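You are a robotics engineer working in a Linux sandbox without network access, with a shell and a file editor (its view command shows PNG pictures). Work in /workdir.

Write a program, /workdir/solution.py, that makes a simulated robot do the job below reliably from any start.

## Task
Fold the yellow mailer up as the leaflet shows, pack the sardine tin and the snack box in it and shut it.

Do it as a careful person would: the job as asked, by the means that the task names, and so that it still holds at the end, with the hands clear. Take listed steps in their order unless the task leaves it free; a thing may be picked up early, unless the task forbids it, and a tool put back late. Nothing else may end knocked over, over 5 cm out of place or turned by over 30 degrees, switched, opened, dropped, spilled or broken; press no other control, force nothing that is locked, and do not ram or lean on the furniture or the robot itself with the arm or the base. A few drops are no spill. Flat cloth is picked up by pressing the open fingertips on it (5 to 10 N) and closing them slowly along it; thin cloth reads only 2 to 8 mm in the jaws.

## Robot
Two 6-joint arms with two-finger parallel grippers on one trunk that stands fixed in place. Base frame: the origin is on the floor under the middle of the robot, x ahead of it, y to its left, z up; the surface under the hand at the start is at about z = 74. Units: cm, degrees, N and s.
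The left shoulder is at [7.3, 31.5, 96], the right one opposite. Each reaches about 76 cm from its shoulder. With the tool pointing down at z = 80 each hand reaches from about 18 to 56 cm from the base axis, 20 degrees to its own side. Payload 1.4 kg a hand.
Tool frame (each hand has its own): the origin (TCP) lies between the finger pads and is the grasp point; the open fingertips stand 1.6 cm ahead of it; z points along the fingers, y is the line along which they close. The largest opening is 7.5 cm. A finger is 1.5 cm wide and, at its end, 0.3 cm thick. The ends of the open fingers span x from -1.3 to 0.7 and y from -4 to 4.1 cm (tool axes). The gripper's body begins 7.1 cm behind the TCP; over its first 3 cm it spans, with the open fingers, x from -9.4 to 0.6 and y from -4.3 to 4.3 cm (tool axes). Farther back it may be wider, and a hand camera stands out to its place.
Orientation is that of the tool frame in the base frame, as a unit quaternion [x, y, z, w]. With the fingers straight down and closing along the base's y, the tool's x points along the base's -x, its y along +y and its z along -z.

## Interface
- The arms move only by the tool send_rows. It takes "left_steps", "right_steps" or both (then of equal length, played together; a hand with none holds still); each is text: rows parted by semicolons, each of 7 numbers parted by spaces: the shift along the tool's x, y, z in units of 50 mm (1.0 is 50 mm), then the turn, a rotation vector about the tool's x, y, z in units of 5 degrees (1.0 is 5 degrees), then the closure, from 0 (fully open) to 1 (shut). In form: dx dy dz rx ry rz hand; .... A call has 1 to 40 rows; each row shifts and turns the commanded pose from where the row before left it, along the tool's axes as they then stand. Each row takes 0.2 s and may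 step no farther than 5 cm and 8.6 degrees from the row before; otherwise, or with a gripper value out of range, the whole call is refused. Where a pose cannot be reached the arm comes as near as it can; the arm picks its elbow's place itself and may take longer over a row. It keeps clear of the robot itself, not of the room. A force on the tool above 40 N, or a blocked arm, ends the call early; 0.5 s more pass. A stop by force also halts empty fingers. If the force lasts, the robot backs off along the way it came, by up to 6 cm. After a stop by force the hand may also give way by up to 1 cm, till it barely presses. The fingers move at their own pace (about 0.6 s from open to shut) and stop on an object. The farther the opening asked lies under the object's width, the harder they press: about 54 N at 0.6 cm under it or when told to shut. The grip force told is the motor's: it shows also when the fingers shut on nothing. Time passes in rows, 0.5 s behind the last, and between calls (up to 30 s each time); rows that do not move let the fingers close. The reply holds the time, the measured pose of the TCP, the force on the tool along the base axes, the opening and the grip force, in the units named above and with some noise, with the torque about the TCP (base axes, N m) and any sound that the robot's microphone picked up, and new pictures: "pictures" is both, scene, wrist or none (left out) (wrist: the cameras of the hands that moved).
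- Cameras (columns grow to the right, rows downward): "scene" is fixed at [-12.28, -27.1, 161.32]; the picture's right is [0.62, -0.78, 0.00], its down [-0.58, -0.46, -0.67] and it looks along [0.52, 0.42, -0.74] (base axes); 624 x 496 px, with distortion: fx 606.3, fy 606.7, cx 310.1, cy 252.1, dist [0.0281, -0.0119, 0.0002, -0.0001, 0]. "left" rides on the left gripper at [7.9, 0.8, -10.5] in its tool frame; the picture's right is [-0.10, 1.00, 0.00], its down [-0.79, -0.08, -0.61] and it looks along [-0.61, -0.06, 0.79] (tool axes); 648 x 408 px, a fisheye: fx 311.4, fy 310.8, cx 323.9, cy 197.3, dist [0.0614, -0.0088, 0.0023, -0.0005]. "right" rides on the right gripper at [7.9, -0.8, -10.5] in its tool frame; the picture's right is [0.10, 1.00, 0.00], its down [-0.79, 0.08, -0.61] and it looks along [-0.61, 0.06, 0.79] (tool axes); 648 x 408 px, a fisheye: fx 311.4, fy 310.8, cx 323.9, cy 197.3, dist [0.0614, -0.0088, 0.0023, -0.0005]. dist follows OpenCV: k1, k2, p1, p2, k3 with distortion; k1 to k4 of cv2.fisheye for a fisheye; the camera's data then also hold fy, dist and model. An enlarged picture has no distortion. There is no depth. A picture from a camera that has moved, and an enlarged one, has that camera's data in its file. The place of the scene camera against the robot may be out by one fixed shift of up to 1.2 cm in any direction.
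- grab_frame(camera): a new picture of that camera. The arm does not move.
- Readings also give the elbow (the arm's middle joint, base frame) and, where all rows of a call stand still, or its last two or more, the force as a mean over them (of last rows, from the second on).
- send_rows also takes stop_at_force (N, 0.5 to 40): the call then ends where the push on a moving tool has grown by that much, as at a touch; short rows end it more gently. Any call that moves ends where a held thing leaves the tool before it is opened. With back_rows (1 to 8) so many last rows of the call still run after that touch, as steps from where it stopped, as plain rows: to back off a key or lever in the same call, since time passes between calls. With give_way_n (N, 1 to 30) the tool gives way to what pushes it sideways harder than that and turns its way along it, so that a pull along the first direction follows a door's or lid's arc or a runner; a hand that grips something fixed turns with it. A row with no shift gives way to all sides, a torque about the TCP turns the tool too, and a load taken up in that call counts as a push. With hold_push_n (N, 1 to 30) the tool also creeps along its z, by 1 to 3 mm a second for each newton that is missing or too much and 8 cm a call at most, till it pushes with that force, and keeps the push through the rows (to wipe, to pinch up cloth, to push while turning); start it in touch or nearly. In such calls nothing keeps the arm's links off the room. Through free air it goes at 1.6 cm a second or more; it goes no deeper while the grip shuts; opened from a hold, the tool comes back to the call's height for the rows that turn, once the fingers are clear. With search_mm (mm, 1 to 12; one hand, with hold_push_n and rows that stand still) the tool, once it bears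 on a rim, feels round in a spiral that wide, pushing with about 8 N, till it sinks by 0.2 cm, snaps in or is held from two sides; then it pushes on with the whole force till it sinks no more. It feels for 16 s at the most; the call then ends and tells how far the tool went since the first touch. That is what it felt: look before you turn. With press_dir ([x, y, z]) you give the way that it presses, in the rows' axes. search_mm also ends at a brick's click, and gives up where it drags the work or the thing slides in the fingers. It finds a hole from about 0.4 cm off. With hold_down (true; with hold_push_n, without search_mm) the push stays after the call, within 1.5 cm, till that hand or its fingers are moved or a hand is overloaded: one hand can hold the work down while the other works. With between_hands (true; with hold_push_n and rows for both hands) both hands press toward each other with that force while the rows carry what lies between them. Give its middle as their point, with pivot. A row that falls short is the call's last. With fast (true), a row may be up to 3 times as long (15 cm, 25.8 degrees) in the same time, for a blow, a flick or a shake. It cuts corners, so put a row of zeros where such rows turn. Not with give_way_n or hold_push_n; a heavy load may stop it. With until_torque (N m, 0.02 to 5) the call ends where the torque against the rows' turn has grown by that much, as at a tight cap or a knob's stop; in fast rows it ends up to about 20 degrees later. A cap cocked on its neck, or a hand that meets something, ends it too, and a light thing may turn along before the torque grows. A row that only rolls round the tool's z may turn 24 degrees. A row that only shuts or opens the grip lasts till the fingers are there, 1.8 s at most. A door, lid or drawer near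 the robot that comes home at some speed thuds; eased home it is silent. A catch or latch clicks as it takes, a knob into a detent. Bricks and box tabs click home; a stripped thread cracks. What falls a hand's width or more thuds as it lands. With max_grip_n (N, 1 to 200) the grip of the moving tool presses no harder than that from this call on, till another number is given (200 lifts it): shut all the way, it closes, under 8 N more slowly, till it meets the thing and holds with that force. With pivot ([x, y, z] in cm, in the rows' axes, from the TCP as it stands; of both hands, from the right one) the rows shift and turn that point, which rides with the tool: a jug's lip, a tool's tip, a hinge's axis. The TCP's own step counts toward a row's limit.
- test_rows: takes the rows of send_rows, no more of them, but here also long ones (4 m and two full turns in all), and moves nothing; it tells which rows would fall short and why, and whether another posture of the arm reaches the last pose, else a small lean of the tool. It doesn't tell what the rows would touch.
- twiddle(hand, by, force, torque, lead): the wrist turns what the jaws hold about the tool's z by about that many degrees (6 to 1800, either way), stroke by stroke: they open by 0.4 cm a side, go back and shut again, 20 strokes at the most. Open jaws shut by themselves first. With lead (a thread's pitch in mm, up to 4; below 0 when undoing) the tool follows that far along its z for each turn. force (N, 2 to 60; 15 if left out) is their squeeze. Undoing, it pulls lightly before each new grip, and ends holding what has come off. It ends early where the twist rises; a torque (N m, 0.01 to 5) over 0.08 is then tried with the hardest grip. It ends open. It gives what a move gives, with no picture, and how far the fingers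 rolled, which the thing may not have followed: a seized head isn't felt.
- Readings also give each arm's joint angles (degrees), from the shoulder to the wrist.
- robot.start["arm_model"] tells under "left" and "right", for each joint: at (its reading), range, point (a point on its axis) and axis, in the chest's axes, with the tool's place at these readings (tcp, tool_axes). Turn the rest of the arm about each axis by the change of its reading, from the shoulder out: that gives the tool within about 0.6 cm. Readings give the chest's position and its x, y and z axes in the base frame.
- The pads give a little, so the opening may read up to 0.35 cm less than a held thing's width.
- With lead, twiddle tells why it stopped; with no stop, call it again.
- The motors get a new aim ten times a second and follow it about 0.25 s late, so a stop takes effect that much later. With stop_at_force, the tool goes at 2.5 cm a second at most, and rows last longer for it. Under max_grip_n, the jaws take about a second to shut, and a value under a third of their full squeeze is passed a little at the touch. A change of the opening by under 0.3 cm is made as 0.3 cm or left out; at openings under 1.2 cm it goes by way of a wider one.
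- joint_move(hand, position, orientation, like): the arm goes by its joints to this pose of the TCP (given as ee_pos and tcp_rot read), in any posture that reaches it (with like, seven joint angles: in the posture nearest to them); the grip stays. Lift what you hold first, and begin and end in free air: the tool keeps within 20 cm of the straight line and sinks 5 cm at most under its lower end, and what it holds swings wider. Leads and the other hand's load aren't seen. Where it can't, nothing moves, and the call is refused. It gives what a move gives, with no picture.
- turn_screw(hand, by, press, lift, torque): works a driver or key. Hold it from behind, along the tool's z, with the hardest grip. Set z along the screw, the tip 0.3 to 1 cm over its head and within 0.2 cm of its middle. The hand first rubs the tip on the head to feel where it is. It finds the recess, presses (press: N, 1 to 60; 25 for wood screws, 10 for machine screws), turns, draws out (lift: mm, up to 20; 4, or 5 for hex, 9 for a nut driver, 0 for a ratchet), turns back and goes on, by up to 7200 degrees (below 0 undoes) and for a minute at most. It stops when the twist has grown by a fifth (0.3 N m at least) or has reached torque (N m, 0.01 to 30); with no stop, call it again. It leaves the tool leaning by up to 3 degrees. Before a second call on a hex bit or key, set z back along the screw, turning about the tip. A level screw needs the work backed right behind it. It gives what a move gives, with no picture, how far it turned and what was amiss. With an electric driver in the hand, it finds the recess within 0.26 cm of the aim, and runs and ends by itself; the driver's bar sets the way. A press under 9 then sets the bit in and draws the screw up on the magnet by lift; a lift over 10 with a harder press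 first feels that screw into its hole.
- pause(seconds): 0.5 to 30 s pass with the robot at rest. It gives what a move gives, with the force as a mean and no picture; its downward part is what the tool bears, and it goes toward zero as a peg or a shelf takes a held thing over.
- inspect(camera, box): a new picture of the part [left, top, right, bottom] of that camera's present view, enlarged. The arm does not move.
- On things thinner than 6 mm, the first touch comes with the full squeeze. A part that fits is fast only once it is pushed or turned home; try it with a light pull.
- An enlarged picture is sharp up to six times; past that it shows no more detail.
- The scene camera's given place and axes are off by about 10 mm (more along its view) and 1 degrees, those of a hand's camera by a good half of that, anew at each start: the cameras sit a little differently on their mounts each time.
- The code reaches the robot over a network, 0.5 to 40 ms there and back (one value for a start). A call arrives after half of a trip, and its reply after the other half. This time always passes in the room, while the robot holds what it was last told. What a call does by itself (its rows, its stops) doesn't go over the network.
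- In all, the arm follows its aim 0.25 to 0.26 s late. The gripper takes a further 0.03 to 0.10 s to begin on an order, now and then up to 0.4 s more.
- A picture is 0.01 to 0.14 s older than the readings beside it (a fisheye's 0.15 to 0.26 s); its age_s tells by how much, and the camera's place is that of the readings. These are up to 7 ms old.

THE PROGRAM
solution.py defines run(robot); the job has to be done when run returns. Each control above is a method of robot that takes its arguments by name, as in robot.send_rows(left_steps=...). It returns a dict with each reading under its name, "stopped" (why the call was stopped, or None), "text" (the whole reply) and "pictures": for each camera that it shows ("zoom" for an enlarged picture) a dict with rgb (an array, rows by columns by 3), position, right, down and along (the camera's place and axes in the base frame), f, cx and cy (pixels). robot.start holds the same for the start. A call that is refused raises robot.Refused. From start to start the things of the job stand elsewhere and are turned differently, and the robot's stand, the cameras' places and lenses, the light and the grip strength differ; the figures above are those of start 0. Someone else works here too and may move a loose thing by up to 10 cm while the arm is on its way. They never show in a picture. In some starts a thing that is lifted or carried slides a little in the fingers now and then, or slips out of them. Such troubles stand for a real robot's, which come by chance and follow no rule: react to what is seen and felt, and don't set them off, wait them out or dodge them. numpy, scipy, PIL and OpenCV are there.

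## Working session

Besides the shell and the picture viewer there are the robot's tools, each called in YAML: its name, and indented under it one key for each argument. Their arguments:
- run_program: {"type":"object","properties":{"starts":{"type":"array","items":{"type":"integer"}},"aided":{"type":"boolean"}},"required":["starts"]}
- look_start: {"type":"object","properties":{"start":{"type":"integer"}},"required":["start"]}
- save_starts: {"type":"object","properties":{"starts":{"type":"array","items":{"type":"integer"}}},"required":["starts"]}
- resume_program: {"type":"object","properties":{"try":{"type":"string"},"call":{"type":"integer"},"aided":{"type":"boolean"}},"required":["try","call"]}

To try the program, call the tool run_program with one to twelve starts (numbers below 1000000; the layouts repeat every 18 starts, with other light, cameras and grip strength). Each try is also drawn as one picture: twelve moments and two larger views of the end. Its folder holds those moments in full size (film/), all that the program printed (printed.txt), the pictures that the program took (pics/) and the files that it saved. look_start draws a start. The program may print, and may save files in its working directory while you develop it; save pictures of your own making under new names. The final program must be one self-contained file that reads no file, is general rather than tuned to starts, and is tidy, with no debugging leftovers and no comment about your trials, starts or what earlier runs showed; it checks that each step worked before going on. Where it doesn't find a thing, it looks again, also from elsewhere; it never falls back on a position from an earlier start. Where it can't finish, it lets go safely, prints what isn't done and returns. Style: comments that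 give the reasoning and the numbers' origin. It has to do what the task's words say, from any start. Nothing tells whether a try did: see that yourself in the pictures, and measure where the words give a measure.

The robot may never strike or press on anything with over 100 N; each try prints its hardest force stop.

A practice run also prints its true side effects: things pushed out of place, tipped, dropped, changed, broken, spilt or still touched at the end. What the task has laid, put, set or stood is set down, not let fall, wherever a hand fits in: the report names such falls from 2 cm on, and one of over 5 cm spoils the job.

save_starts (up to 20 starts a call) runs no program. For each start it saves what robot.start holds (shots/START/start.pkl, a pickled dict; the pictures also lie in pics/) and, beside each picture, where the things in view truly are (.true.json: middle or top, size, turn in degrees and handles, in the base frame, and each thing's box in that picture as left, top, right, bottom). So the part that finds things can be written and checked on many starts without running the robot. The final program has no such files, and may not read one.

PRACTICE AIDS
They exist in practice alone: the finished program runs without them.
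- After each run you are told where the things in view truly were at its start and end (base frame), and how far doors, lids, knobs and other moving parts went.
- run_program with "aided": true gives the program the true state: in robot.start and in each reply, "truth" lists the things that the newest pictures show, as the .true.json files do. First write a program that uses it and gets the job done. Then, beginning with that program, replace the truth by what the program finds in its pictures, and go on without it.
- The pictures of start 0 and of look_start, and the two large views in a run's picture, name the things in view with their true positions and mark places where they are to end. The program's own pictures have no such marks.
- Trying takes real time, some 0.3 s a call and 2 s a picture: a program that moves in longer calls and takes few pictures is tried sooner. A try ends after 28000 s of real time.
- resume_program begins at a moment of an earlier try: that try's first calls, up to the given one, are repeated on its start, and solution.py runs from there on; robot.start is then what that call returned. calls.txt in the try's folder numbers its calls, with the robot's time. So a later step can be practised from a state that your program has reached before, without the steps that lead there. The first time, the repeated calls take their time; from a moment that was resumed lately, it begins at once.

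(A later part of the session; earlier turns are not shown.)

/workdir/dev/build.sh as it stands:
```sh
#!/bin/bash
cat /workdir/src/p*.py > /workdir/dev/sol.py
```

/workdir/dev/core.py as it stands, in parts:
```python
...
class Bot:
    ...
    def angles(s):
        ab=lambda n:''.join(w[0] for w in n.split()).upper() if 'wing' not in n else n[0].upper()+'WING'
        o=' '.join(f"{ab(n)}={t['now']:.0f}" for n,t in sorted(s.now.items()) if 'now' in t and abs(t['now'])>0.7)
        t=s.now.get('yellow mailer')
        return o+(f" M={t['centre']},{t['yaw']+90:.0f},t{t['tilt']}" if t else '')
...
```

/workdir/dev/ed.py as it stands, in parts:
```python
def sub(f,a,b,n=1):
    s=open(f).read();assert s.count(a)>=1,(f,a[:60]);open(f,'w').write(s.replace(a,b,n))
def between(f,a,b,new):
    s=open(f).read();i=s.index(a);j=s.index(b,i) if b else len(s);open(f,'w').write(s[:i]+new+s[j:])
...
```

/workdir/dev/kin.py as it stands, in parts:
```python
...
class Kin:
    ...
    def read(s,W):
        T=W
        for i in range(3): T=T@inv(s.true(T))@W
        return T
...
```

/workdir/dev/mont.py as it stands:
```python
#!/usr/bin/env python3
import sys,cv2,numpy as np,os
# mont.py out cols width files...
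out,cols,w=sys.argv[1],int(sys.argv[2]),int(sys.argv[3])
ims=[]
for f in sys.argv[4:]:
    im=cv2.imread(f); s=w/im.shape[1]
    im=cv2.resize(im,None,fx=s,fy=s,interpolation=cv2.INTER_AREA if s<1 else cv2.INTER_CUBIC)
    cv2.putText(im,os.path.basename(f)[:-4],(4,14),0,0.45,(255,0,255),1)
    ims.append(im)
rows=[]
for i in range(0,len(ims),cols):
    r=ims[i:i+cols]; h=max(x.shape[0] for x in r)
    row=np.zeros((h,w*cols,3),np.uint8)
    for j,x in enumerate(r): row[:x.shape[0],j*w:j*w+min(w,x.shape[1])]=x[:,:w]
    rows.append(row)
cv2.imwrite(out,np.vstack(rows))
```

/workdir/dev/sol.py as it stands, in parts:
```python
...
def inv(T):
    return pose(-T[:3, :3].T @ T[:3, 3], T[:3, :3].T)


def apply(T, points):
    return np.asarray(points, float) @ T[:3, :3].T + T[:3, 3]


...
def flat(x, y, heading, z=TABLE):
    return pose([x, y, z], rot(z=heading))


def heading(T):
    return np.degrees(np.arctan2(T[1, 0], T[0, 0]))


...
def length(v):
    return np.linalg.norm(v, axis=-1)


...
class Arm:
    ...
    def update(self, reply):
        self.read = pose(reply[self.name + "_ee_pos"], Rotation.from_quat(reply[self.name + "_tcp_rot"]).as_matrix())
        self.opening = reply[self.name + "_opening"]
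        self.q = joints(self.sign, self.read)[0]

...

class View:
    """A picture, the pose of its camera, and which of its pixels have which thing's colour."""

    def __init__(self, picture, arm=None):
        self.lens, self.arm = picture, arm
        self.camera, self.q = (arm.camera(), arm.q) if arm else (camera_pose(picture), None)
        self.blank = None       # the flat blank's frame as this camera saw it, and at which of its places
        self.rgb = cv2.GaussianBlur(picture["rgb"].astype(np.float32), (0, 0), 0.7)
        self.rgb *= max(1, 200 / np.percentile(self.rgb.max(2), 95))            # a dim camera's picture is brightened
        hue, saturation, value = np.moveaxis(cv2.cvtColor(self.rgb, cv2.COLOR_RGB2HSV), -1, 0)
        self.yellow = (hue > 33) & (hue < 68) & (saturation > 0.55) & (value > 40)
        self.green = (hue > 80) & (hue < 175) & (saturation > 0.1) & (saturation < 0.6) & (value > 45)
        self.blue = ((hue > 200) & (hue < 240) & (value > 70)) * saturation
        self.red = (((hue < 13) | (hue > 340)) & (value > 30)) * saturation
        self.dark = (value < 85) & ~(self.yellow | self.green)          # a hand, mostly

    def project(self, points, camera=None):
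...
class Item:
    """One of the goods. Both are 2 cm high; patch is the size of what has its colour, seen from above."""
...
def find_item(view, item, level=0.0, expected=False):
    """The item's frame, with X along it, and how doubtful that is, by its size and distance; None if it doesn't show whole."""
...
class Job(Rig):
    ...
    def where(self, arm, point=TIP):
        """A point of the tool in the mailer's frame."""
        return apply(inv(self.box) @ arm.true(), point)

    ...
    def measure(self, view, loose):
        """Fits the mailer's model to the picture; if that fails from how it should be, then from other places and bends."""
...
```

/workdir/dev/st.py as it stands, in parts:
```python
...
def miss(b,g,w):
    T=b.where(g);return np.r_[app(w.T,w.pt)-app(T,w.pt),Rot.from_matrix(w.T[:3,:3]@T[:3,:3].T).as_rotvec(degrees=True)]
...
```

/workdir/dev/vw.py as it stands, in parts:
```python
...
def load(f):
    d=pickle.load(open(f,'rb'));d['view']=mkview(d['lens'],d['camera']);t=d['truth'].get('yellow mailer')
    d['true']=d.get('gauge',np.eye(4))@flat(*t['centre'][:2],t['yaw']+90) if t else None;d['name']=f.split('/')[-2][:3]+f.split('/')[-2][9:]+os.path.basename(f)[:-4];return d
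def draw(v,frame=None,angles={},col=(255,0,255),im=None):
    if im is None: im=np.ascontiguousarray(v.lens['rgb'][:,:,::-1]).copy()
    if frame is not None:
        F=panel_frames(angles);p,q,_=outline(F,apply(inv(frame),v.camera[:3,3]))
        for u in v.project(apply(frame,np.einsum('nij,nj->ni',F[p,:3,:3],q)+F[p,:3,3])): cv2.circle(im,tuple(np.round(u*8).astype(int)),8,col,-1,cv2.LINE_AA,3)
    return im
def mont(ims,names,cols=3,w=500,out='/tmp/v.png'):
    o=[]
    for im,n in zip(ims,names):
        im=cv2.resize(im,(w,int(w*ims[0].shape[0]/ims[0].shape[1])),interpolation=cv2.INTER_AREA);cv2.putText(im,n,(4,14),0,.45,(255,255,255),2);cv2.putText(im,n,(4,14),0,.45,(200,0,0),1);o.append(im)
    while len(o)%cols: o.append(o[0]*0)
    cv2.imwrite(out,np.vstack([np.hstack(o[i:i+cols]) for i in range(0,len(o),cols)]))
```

View /workdir/runs/097_start114/film.png

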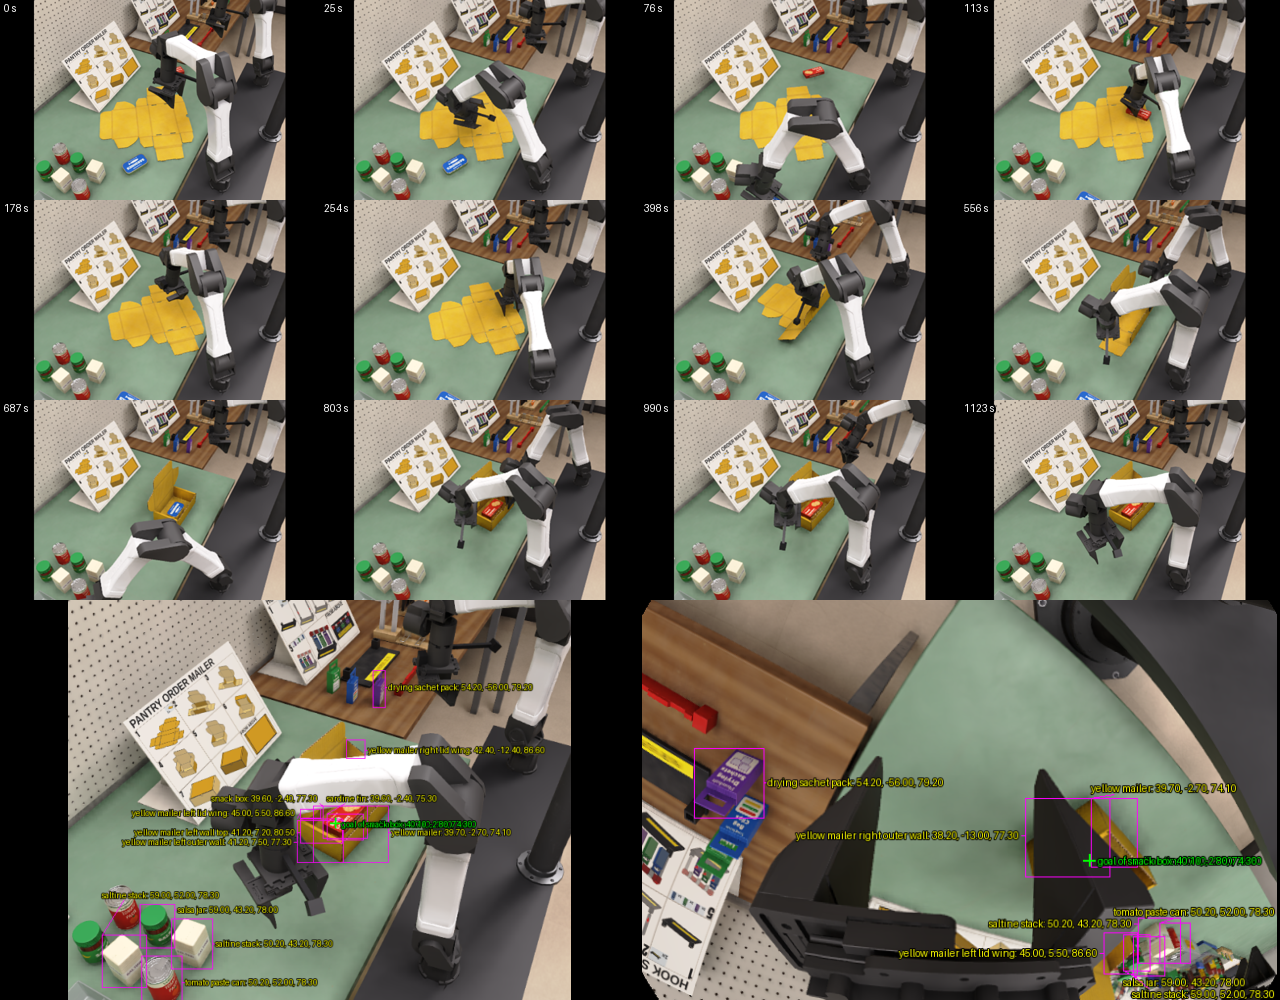

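```bash
cd /workdir/runs/097_start114/pics && python3 /workdir/dev/mont.py /tmp/v.png 2 648 570_left.png 610_right.png 656_right.png 836_right.png
```

```text
(no output)
```

View /tmp/v.png

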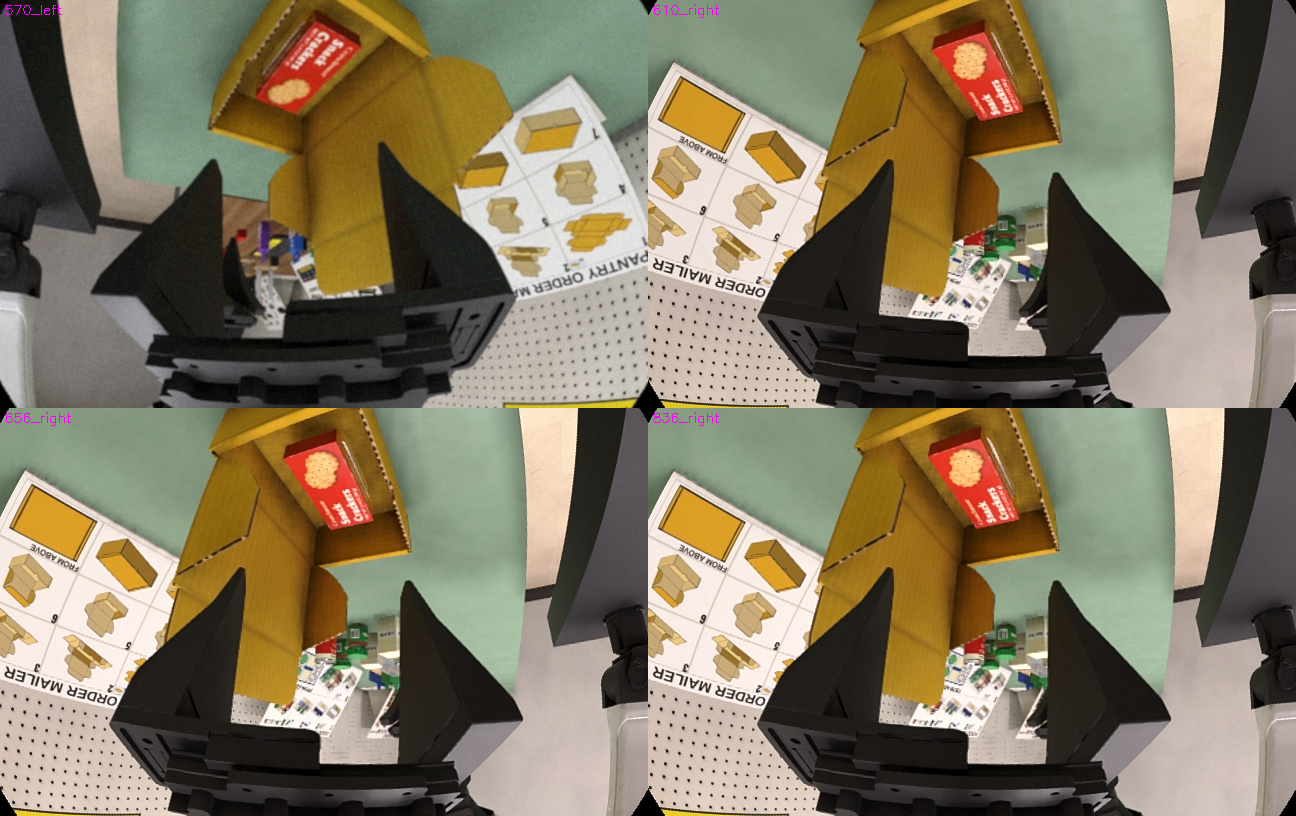

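```bash
cd /workdir && cat > /tmp/h.py <<'E'
from vw import *
import json
def pic(f):
    d=json.load(open(f[:-4]+'.json'));d['rgb']=cv2.imread(f)[:,:,::-1].copy();return d
p=pic('runs/097_start114/pics/610_right.png');print({k:v for k,v in p.items() if k!='rgb'})
v=View(p);H=cv2.cvtColor(v.rgb,cv2.COLOR_RGB2HSV)
for n,(x,y) in dict(wing=(335,195),wing2=(328,215),lid=(285,140),nearwing=(230,90),sidein=(380,132),bench=(450,100),floor=(575,100),wall=(100,340),red=(340,80),cracker=(320,62)).items():
    print(n,H[y-2:y+3,x-2:x+3].reshape(-1,3).mean(0),v.rgb[y-2:y+3,x-2:x+3].reshape(-1,3).mean(0))
im=p['rgb'][:,:,::-1].copy();im[v.yellow]=(255,0,255)
p=pic('runs/097_start114/pics/570_left.png');v=View(p);H=cv2.cvtColor(v.rgb,cv2.COLOR_RGB2HSV)
for n,(x,y) in dict(wing=(285,195),lid=(380,120),bench=(170,80),wood=(225,205),floor=(100,100)).items():
    print(n,H[y-2:y+3,x-2:x+3].reshape(-1,3).mean(0),v.rgb[y-2:y+3,x-2:x+3].reshape(-1,3).mean(0))
im2=p['rgb'][:,:,::-1].copy();im2[v.yellow]=(255,0,255)
cv2.imwrite('/tmp/v.png',np.hstack([im,im2]))
E
dev/py /tmp/h.py
```

```text
{'position': [27.91, -21.94, 101.17], 'right': [-0.8407, 0.5414, 0.0077], 'down': [0.2625, 0.3949, 0.8804], 'along': [0.4737, 0.7422, -0.4742], 'f': 311.4, 'cx': 323.9, 'cy': 197.3, 'fy': 310.8, 'dist': [0.0614, -0.0088, 0.0023, -0.0005], 'model': 'fisheye', 'age_s': 0.234}
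wing [ 31.57   0.93 116.98] [116.98  65.31   7.95]
wing2 [ 32.18   0.92 117.31] [117.31  67.34   9.54]
lid [ 37.14   0.85 144.39] [144.39  97.46  21.17]
nearwing [ 41.4    0.91 133.97] [133.97  96.34  12.54]
sidein [ 32.08   0.95 109.3 ] [109.3   60.93   5.36]
bench [108.57   0.15 160.58] [140.82 160.58 136.17]
floor [59.02  0.17 36.44] [36.33 36.23 30.11]
wall [ 25.72   0.14 198.82] [198.82 183.06 171.24]
red [  5.01   0.83 220.88] [220.88  53.05  37.74]
cracker [ 33.24   0.5  244.72] [244.72 189.77 121.53]
wing [ 41.13   0.84 143.6 ] [143.6  105.78  23.37]
lid [ 39.89   0.85 129.06] [129.06  92.1   18.78]
bench [134.66   0.18 149.11] [122.   149.11 128.64]
wood [ 29.31   0.47 123.23] [123.23  93.35  64.78]
floor [ 28.96   0.19 205.48] [205.48 185.58 166.99]
```

View /tmp/v.png

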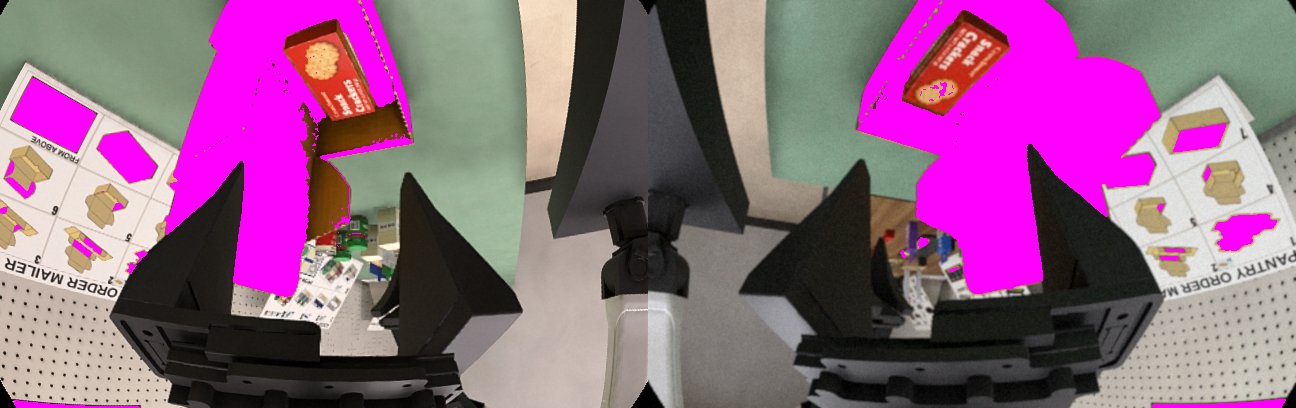

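```bash
cd /workdir && cat > /tmp/h.py <<'E'
from vw import *
import re
seen={}
for d in sorted(glob.glob('runs/*_start*'))[::-1]:
    s=int(d.split('start')[1]);fs=sorted(glob.glob(d+'/pics/*.png'))
    if len(fs)>len(seen.get(s,[])) : seen[s]=fs
rows=[]
for s,fs in sorted(seen.items()):
    for cam in('left','right','scene'):
        B=[];C=[]
        for f in [f for f in fs if cam in f.split('/')[-1]][::3]:
            rgb=cv2.GaussianBlur(cv2.imread(f)[::2,::2,::-1].astype(np.float32),(0,0),.7);h,sa,v=np.moveaxis(cv2.cvtColor(rgb,cv2.COLOR_RGB2HSV),-1,0)
            g=(rgb[...,1]>rgb[...,0]*1.03)&(rgb[...,1]>rgb[...,2]*1.01)&(v>60)&(sa<.6)
            if g.mean()>.08:B.append(np.median(rgb[g]/rgb[g][:,1:2],0))
            c=(h>18)&(h<68)&(sa>.75)&(v>50)
            if c.mean()>.03:C.append(np.percentile(h[c],[3,50]))
        if B and C:
            b=np.median(B,0);H=cv2.cvtColor(b.astype(np.float32)[None,None],cv2.COLOR_RGB2HSV)[0,0]
            rows.append((s,cam,b[0],b[2],H[0],H[1],np.min(C,0)[0],np.median(C,0)[1],np.std(B,0)[0]))
print(len(rows))
for k,n in((2,'R/G'),(3,'B/G'),(4,'bench hue'),(5,'bench sat'),(6,'card low hue'),(7,'card hue'),(8,'sd')):
    r=sorted(rows,key=lambda r:r[k]);print(n,np.percentile([x[k] for x in rows],[0,5,25,50,75,95,100]).round(2),[x[:2] for x in r[:3]],[x[:2] for x in r[-3:]])
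E
dev/py /tmp/h.py
```

```text
145
R/G [0.76 0.78 0.8  0.82 0.84 0.86 0.95] [(115, 'right'), (52, 'left'), (15, 'left')] [(7, 'left'), (35, 'right'), (31, 'right')]
B/G [0.78 0.79 0.82 0.84 0.86 0.89 0.95] [(26, 'left'), (5, 'scene'), (5, 'right')] [(6, 'left'), (6, 'right'), (31, 'right')]
bench hue [ 86.41 104.01 114.64 129.05 137.35 149.11 160.12] [(35, 'right'), (5, 'scene'), (27, 'scene')] [(112, 'right'), (6, 'left'), (6, 'right')]
bench sat [0.05 0.16 0.18 0.19 0.2  0.22 0.24] [(31, 'right'), (42, 'scene'), (114, 'right')] [(15, 'left'), (52, 'left'), (115, 'right')]
card low hue [28.23 32.05 33.87 35.89 41.45 43.29 45.45] [(41, 'left'), (7, 'left'), (114, 'right')] [(41, 'scene'), (31, 'scene'), (15, 'left')]
card hue [39.2  41.84 43.42 44.44 45.47 47.04 48.63] [(35, 'right'), (7, 'left'), (27, 'scene')] [(52, 'left'), (115, 'right'), (15, 'left')]
sd [0.   0.   0.   0.   0.01 0.01 0.09] [(0, 'scene'), (2, 'scene'), (9, 'left')] [(115, 'right'), (100, 'right'), (31, 'right')]
```

```bash
cd /workdir && ls -d runs/*_start31 runs/*_start35 runs/*_start41 runs/*_start7 | tr '\n' ' '; f=""; for s in 31 35; do d=$(ls -d runs/*_start$s | tail -1); ls $d/pics/*right.png | wc -l; f="$f $(ls $d/pics/*right.png | head -3)"; done; python3 dev/mont.py /tmp/v.png 3 420 $f
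```

```text
runs/073_start7 runs/078_start31 runs/084_start35 runs/084_start41 runs/085_start35 35
2
```

View /tmp/v.png

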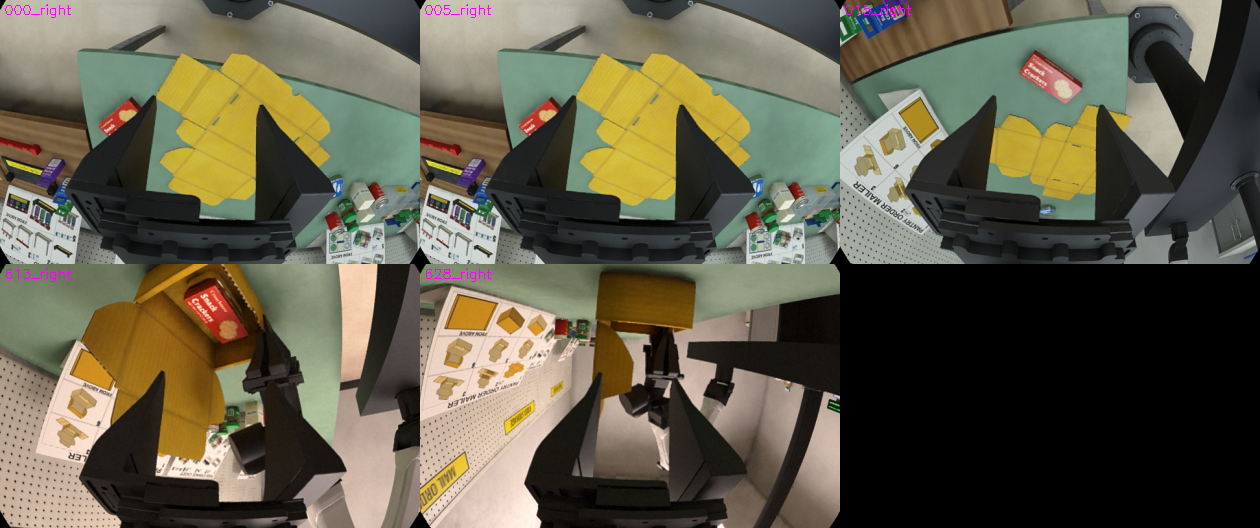

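```bash
cd /workdir && ls -t dev/*.py | head -30 | tr '\n' ' '; ls runs/*/v*.pkl | wc -l; ls -t /tmp/*.py | head -20 | tr '\n' ' '
```

```text
dev/sol.py dev/exp.py dev/h.py dev/stub.py dev/regm.py dev/tk.py dev/locks.py dev/dry.py dev/ed.py dev/vw.py dev/st.py dev/p9.py dev/p7.py dev/p8.py dev/p6.py dev/p5.py dev/p4.py dev/p3.py dev/bot.py dev/core.py dev/fitk.py dev/p2.py dev/p1.py dev/box.py dev/top.py dev/kin.py dev/vis.py dev/calib2.py dev/calib1.py dev/lib0.py 3294
```

```bash
cd /workdir && cat dev/regm.py; echo ----; cat /tmp/it.py; echo ----; cat /tmp/w2.py; cat dev/py; cat dev/ed.py
```

```text
from vw import *
import re,time
class M(Job):
    def __init__(s): pass
M2={'front wall':'front','back wall':'back','lid':'lid','tuck flap':'tuck'}
rng=np.random.default_rng(0)
for run in sys.argv[1:]:
    L=open(f'/workdir/runs/{run}/log.txt').read().split('\n');files=sorted(glob.glob(f'/workdir/runs/{run}/v*.pkl'))
    files=[f for f in files if pickle.load(open(f,'rb'))['tag']=='locate'];ms=[l for l in L if l.startswith('  MEASURE')]
    if len(files)!=len(ms): print('count',len(files),len(ms));continue
    for f,l in zip(files,ms):
        loose=[(a.strip(),float(b),float(c)) for a,b,c in re.findall(r'([a-z][a-z ]+) -?\d+>(-?[\d.]+)/(-?[\d.]+)',l)]
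        if os.environ.get('ONLY') and not any(os.environ['ONLY']==a for a,_,_ in loose): continue
        d=load(f);j=M();j.box=d['box'];j.angles=dict(d['angles'])
        if os.environ.get('P'):
            j.box=j.box@flat(*rng.uniform(-6,6,2),rng.uniform(-20,20),0)
            if loose: j.angles[loose[0][0]]=rng.uniform(0,90)
        t=time.time();ok=j.measure(d['view'],{a:6 for a,_,_ in loose});D=inv(d['true'])@j.box
        bad=not ok or length(D[:2,3])>.7 or abs(heading(D))>2.5 or any(abs(j.angles[a]-c)>6 and min(j.angles[a],c)<78 for a,b,c in loose)
        if bad or os.environ.get('ALL'): print(d['name'],ok,D[:2,3],round(heading(D),1),[f'{a} {j.angles[a]:.0f}/{b:.0f}/{c:.0f}' for a,b,c in loose],j.fit.count,round(j.fit.share,2),f'{time.time()-t:.1f}s')
----
import sys,glob,pickle
sys.path.insert(0,'/workdir/dev')
from sol import *
np.set_printoptions(suppress=True,precision=2,linewidth=200)
d=sys.argv[1]
for f in sorted(glob.glob(f'/workdir/runs/{d}/v*.pkl')):
    n=int(f.split('/v')[-1][:3])
    if n<int(sys.argv[2]): continue
    D=pickle.load(open(f,'rb'));T=D['truth'];m=T['yellow mailer'];B=flat(*m['centre'][:2],m['yaw']+90)
    o=f"{n} {D['tag']}"
    for k in('sardine tin','snack box'):
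        t=T[k];p=apply(inv(B),t['centre']);o+=f" | {k[:3]} {p} yaw {(t['yaw']-m['yaw']+90)%180-90:.0f} tilt {t['tilt']} sz {t.get('size')}"
    print(o,'L',T['lid']['now'])
----
import sys,json;sys.path.insert(0,'/workdir/dev')
from vw import *
import re
for lg in sorted(glob.glob('/workdir/runs/08[679]_*/log.txt')):
    d=os.path.dirname(lg);n=0
    for l in open(lg):
        if l[0]=='#': n=int(l.split()[0][1:])
        m=re.search(r'MEASURE.* (left|right) wing \d+>([\d.]+)/([\d.]+)',l)
        if not m: continue
        f=glob.glob(f'{d}/v{n+2:03d}_*.pkl')
        if not f or f[0][-5]==m[1][0]: continue
        D=load(f[0]);v=D['view'];name=m[1]+' wing';o=[]
        for prior,sp in((93,6),(85,6),(85,15),(80,15)):
            A={**D['angles'],name:prior};spread=[2,2,.1,.3,.3,5]
            for loose in ({name:sp},{name:sp,'lid':sp}):
                fr=fit_outline(v,D['box'],A,spread,loose,(32,16,8)).frame
                fit=fit_outline(v,fr,scan_angles(v,fr,A,loose),spread,loose,(16,8,4));o.append(f"{fit.angles[name]:.0f}")
        print(d[-11:],m[1][0],m[3],'|',*o)
#!/bin/bash
/workdir/dev/build.sh; PYTHONPATH=$PYTHONPATH:/workdir/dev exec python3 "$@"
def sub(f,a,b,n=1):
    s=open(f).read();assert s.count(a)>=1,(f,a[:60]);open(f,'w').write(s.replace(a,b,n))
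def between(f,a,b,new):
    s=open(f).read();i=s.index(a);j=s.index(b,i) if b else len(s);open(f,'w').write(s[:i]+new+s[j:])
J='/workdir/src/p5_job.py';V='/workdir/src/p3_vision.py';B='/workdir/src/p1_base.py';W='/workdir/src/p4_ways.py'
```

```bash
cd /workdir && cp dev/sol.py /tmp/sol_old.py && cat > /tmp/e.py <<'E'
from ed import *
sub(V,'''class View:
''','''MAT = np.float32([0.82, 1, 0.84])           # the bench mat's red, green and blue, as shares of its green


def balanced(rgb):
    """The picture smoothed, rid of its camera's colour cast, and brightened if it is dim."""
    rgb = cv2.GaussianBlur(rgb.astype(np.float32), (0, 0), 0.7)
    tint = rgb / (rgb[..., 1:2] + 1e-6)
    mat = (np.abs(tint - MAT).max(2) < 0.11) & (rgb[..., 1] > 45)
    if mat.mean() > 0.05:
        rgb *= MAT / np.median(tint[mat], 0)
    return rgb * np.float32(max(1, 200 / np.percentile(rgb.max(2), 95)))


class View:
''')
between(V,'        self.rgb = cv2.GaussianBlur(picture','        self.green =','''        self.rgb = balanced(picture["rgb"])
        hue, saturation, value = np.moveaxis(cv2.cvtColor(self.rgb, cv2.COLOR_RGB2HSV), -1, 0)
        # Card in the shade of card is orange; wood has that hue too, but is paler.
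        self.yellow = (hue > np.where(saturation > 0.75, 24, 33)) & (hue < 68) & (saturation > 0.55) & (value > 40)
''')
E
PYTHONPATH=dev python3 /tmp/e.py && dev/build.sh && cat > dev/reg2.py <<'E'
"""reg2.py module cast runs...: measure + find_item regression, summary"""
import sys,glob,pickle,os,re,importlib,numpy as np
sys.path[:0]=['/workdir/dev','/tmp'];S=importlib.import_module(sys.argv[1]);globals().update({k:v for k,v in vars(S).items() if k[0]!='_'})
cast=np.array(dict(none=[1,1,1],warm=[1.05,1,.95],cool=[.95,1,1.05],mag=[1.05,1,1.05])[sys.argv[2]])
class M(Job):
    def __init__(s): pass
def load(f):
    d=pickle.load(open(f,'rb'));l=dict(d['lens']);l['rgb']=np.clip(l['rgb']*cast,0,255).astype(np.uint8);v=View(l);v.camera=d['camera'];d['view']=v
    t=d['truth'].get('yellow mailer');d['true']=d['gauge']@flat(*t['centre'][:2],t['yaw']+90);return d
E=[];A=[];bad=[];I=[];miss=[]
for run in sys.argv[3:]:
    L=open(f'{run}/log.txt').read().split('\n');allf=sorted(glob.glob(f'{run}/v*.pkl'));tags=[pickle.load(open(f,'rb'))['tag'] for f in allf]
    files=[f for f,t in zip(allf,tags) if t=='locate'];ms=[l for l in L if l.startswith('  MEASURE')];name=lambda f:f.split('/')[-2][:3]+f.split('/')[-2][9:]+os.path.basename(f)[:-4]
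    for f,t in zip(allf,tags):
        if t=='pick':
            d=load(f)
            for it in [Item("sardine tin","blue",(9.9,5.1),5.6,25,False),Item("snack box","red",(11.5,5.2),5.2,9,True)]:
                c=apply(d['gauge'],d['truth'][it.name]['centre']);it.frame=flat(*c[:2],0);u=d['view'].project(c)
                if length(c-d['camera'][:3,3])<30 and abs(u[0]-324)<45:
                    r=find_item(d['view'],it,expected=True)
                    if r: I.append(length(r[0][:2,3]-c[:2]))
                    else: miss.append(name(f))
    if len(files)!=len(ms): continue
    for f,l in zip(files,ms):
        loose=[(a.strip(),float(b),float(c)) for a,b,c in re.findall(r'([a-z][a-z ]+) -?\d+>(-?[\d.]+)/(-?[\d.]+)',l)]
        d=load(f);j=M();j.box=d['box'];j.angles=dict(d['angles'])
        if loose and 'wing' in loose[0][0] and f[-5]!=loose[0][0][0]: j.angles[loose[0][0]]=85
        ok=j.measure(d['view'],{a:15 if 'wing' in a else 6 for a,_,_ in loose});D=inv(d['true'])@j.box
        E.append((length(D[:2,3]),abs(heading(D)),j.fit.count));A+=[abs(j.angles[a]-c) for a,b,c in loose]
        if not ok or length(D[:2,3])>.9 or abs(heading(D))>3 or any(abs(j.angles[a]-c)>9 for a,b,c in loose): bad.append(f"{name(f)}{'' if ok else 'REJ'}({length(D[:2,3]):.1f},{heading(D):.0f}"+''.join(f" {a} {j.angles[a]:.0f}/{c:.0f}" for a,b,c in loose if abs(j.angles[a]-c)>9)+')')
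print(sys.argv[1:3],len(E),'mean',np.mean(E,0).round(2),'ang',np.mean(A).round(2),'items',len(I),np.mean(I).round(2),np.max(I).round(2),'miss',miss,'\n  bad',*bad)
E
R="runs/084_* runs/086_* runs/087_* runs/089_* runs/091_*"; (time python3 dev/reg2.py sol_old none $R) > /tmp/o1 2>&1 & python3 dev/reg2.py sol none $R > /tmp/o2 2>&1; wait; cat /tmp/o1 /tmp/o2
```

```text
['sol_old', 'none'] 825 mean [  0.23   0.49 139.88] ang 1.94 items 262 0.33 5.28 miss [] 
  bad 08435v573_r(0.2,0 right wing 96/76) 08435v658_l(0.5,0 tuck 96/46) 08435v697_l(0.3,-0 tuck 32/46) 08435v740_l(0.3,-1 tuck 32/48) 08435v749_l(0.3,0 tuck 32/48) 08435v776_l(0.2,-1 tuck 60/46) 08435v810_l(0.4,-1 tuck 56/46) 08435v818_l(0.4,-2 tuck 60/46) 08640v389_r(0.3,-1 back 99/84) 08640v403_rREJ(0.7,-2 back 80/90) 08640v406_rREJ(0.7,-2 back 80/90) 08640v415_r(0.6,1 back 104/89) 08640v431_rREJ(0.9,0 back 80/58) 08640v434_rREJ(0.9,0 back 80/58) 08640v443_rREJ(0.7,-0 back 80/47) 08640v446_rREJ(0.8,-0 back 80/47) 08740v636_l(0.3,-0 tuck 86/100) 08740v654_l(0.3,-1 tuck 86/99) 08740v662_l(0.2,0 tuck 85/99) 08740v679_l(0.2,-0 tuck 86/99) 08740v687_l(0.3,0 tuck 86/99) 08740v705_l(0.2,0 tuck 85/99) 08740v713_l(0.3,-0 tuck 87/99) 08740v731_l(0.2,0 tuck 85/98) 08740v739_l(0.2,-1 tuck 85/98)

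real	3m20.676s
user	2m27.969s
sys	0m2.527s
['sol', 'none'] 825 mean [  0.23   0.49 139.57] ang 2.06 items 262 0.32 5.28 miss [] 
  bad 08435v573_r(0.2,0 right wing 97/76) 08435v658_l(0.5,0 tuck 96/46) 08435v697_l(0.3,-0 tuck 104/46) 08435v740_l(0.3,-1 tuck 32/48) 08435v749_l(0.3,0 tuck 32/48) 08435v776_l(0.2,-1 tuck 60/46) 08435v783_l(0.5,-1 tuck 60/46) 08435v810_l(0.4,-1 tuck 56/46) 08435v818_l(0.4,-1 tuck 60/46) 08439v281_r(0.2,0 front 74/64) 08640v389_r(0.3,-1 back 99/84) 08640v403_rREJ(0.7,-2 back 80/90) 08640v406_rREJ(0.7,-2 back 80/90) 08640v415_r(0.5,1 back 104/89) 08640v431_rREJ(0.9,0 back 80/58) 08640v434_rREJ(0.9,0 back 80/58) 08640v443_rREJ(0.7,-0 back 80/47) 08640v446_rREJ(0.8,-0 back 80/47) 08740v636_l(0.4,-0 tuck 86/100) 08740v654_l(0.3,-1 tuck 86/99) 08740v662_l(0.3,0 tuck 85/99) 08740v679_l(0.2,-0 tuck 86/99) 08740v687_l(0.3,0 tuck 86/99) 08740v705_l(0.2,0 tuck 85/99) 08740v713_l(0.4,-0 tuck 87/99) 08740v731_l(0.3,-0 tuck 85/98) 08740v739_l(0.3,-1 tuck 85/98) 089103v460_l(0.4,-1 left inner 32/0)
```

```bash
cd /workdir && R="runs/086_* runs/087_start4[235] runs/087_start5* runs/089_* runs/091_*"; R=$(ls -d $R | grep -v start40); for c in warm cool; do python3 dev/reg2.py sol_old $c $R > /tmp/o1 2>&1 & python3 dev/reg2.py sol $c $R > /tmp/o2 2>&1; wait; cat /tmp/o1 /tmp/o2; done
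```

```text
['sol_old', 'warm'] 585 mean [  0.23   0.5  135.78] ang 1.94 items 178 0.31 1.03 miss [] 
  bad 08757v629_r(0.3,0 left wing 0/94) 091107v634_r(0.3,-0 left wing 0/94) 091109v614_r(0.2,0 left wing 0/93)
['sol', 'warm'] 585 mean [  0.23   0.52 140.09] ang 1.52 items 178 0.31 1.04 miss [] 
  bad
['sol_old', 'cool'] 585 mean [  0.21   0.52 143.26] ang 1.5 items 178 0.31 1.05 miss [] 
  bad 089103v460_l(0.4,-1 left inner 32/0)
['sol', 'cool'] 585 mean [  0.23   0.52 140.1 ] ang 1.52 items 178 0.3 1.04 miss [] 
  bad
```

```bash
cd /workdir && cat > /tmp/h.py <<'E'
from vw import *
ims=[];names=[]
for f in ('runs/084_start39/v281_r.pkl','runs/089_start103/v460_l.pkl'):
    d=load(f);v=d['view'];im=np.clip(v.rgb,0,255).astype(np.uint8)[:,:,::-1].copy();ims.append(draw(v,d['box'],d['angles'],im=im.copy()));im[v.yellow]=(255,0,255);ims.append(im);names+=[d['name'],'']
    print({k:round(a) for k,a in d['angles'].items() if a})
mont(ims,names,2,640)
E
dev/py /tmp/h.py; dev/lg 89 103 455 461 | grep MEAS; dev/lg 84 39 278 282 | grep MEAS
```

```text
{'front': 74}
{'front': 90, 'back': 87, 'left front ear': 88, 'left back ear': 88, 'left outer': 48, 'left top': 35, 'left inner': 55, 'right front ear': 90, 'right back ear': 90, 'right outer': 90, 'right top': 90, 'right inner': 90}
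  MEASURE err(-0.39,-0.01,-0.8) prior(0.2,-0.1,-0) back 87>87.9/88.8 left outer 48>1.1/0.2 left inner 55>-0.9/0.2 left top 35>6.6/0.3 118 0.67 
  MEASURE err(-0.25,0.03,0.0) prior(0.2,0.2,0) front 74>72.5/64.1 211 0.93 
```

View /tmp/v.png

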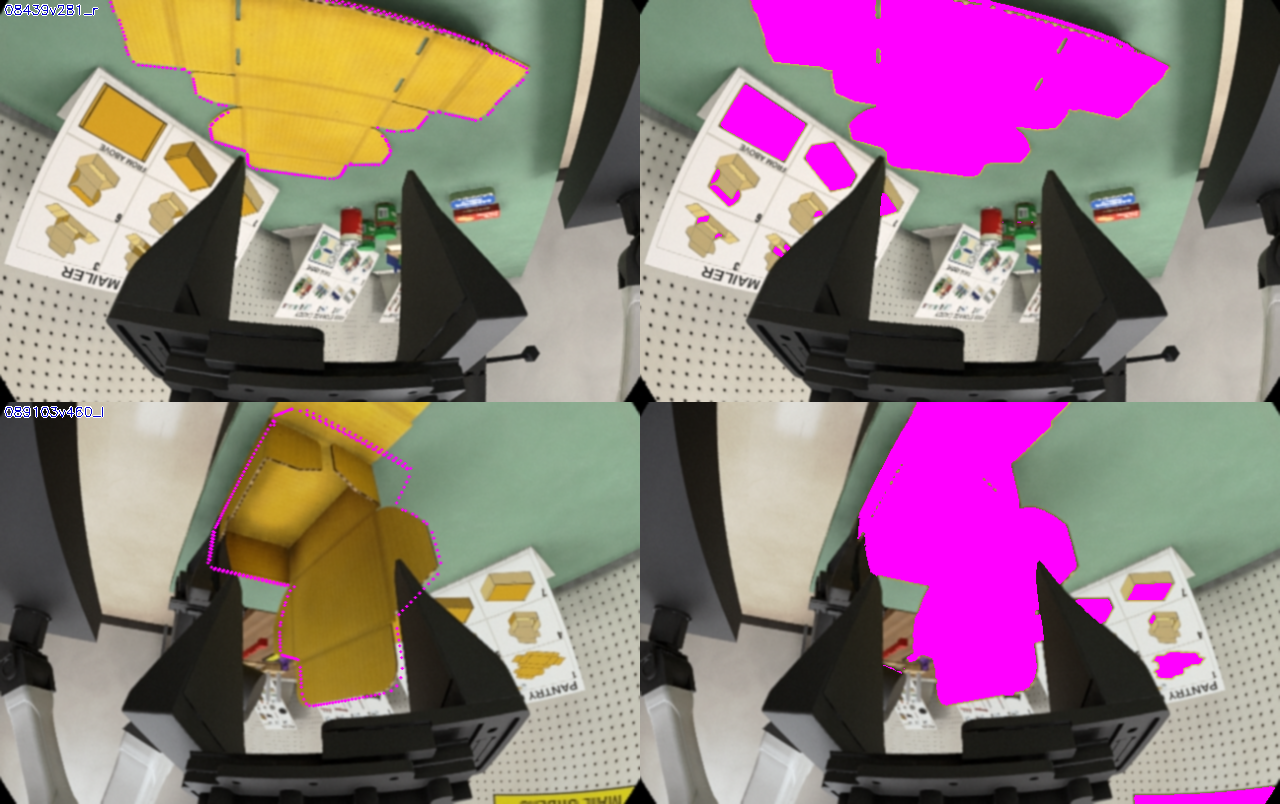

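```bash
cd /workdir; ls runs/097_start117; ls runs/097_start117/pics/*.png | sed 's/.*\///;s/.png//' | tr '\n' ' '; grep -n "pause\|joint_move" runs/097_start117/calls.txt | tr '\n' ';'
```

```text
calls.txt
film
film.png
pics
printed.txt
solution.py
000_left 000_right 000_scene 001_scene 003_left 005_right 010_left 015_right 017_scene 020_left 024_left 028_left 031_left 036_right 040_right 044_right 047_right 054_left 057_left 080_right 083_right 106_left 109_left 130_right 156_right 174_right 179_left 182_left 185_left 189_left 192_left 195_left 200_right 203_right 206_right 209_right 213_right 216_right 220_right 238_right 255_right 273_right 277_right 298_right 315_right 328_right 344_right 352_right 369_right 377_right 394_right 432_right 469_right 515_right 528_left 543_left 586_left 591_left 594_left 613_left 616_left 620_left 624_left 643_left 646_left 659_right 681_left 685_right 700_left 721_right 730_left 745_left 778_left 790_left 199:199 265.0 s pause;214:214 297.9 s pause;230:230 332.7 s pause;294:294 430.3 s pause;317:317 484.3 s pause;354:354 548.5 s pause;390:390 596.5 s pause;426:426 644.5 s pause;613:613 887.0 s pause;652:652 936.7 s pause;683:683 982.7 s pause;
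```

```bash
cd /workdir/runs/097_start117/pics && python3 /workdir/dev/mont.py /tmp/v.png 2 640 377_right.png 394_right.png 432_right.png 469_right.png; sed -n 352,450p ../calls.txt | awk '{printf "%s:%s%s ",$1,$2,($4=="send_rows"?"":"("$4")")}'
```

```text
352:541.3 353:543.0 354:548.5(pause) 355:550.1 356:551.4 357:552.7 358:553.7 359:554.4 360:555.1 361:556.0 362:557.4 363:558.5 364:559.8 365:561.2 366:562.6 367:563.5 368:564.5 369:565.4 370:566.3 371:567.2 372:568.2 373:568.9 374:569.6 375:570.8 376:571.7 377:574.2 378:576.6 379:577.3 380:578.2 381:578.9 382:579.7 383:580.4 384:582.7 385:583.9 386:583.9(grab_frame) 387:587.4 388:589.3 389:591.0 390:596.5(pause) 391:598.1 392:599.4 393:600.7 394:601.6 395:602.5 396:603.2 397:604.1 398:605.5 399:606.8 400:608.3 401:609.7 402:610.7 403:611.6 404:612.6 405:613.6 406:614.5 407:615.4 408:616.4 409:617.1 410:617.8 411:619.0 412:619.9 413:622.6 414:625.0 415:625.7 416:626.4 417:627.1 418:627.9 419:628.6 420:630.7 421:631.9 422:631.9(grab_frame) 423:635.4 424:637.1 425:639.0 426:644.5(pause) 427:646.0 428:647.4 429:648.7 430:649.6 431:650.3 432:651.1 433:652.0 434:653.3 435:654.7 436:656.0 437:657.3 438:658.3 439:659.2 440:660.1 441:661.5 442:662.5 443:663.4 444:664.4 445:665.1 446:665.8 447:666.9 448:668.2 449:669.5 450:670.6 
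```

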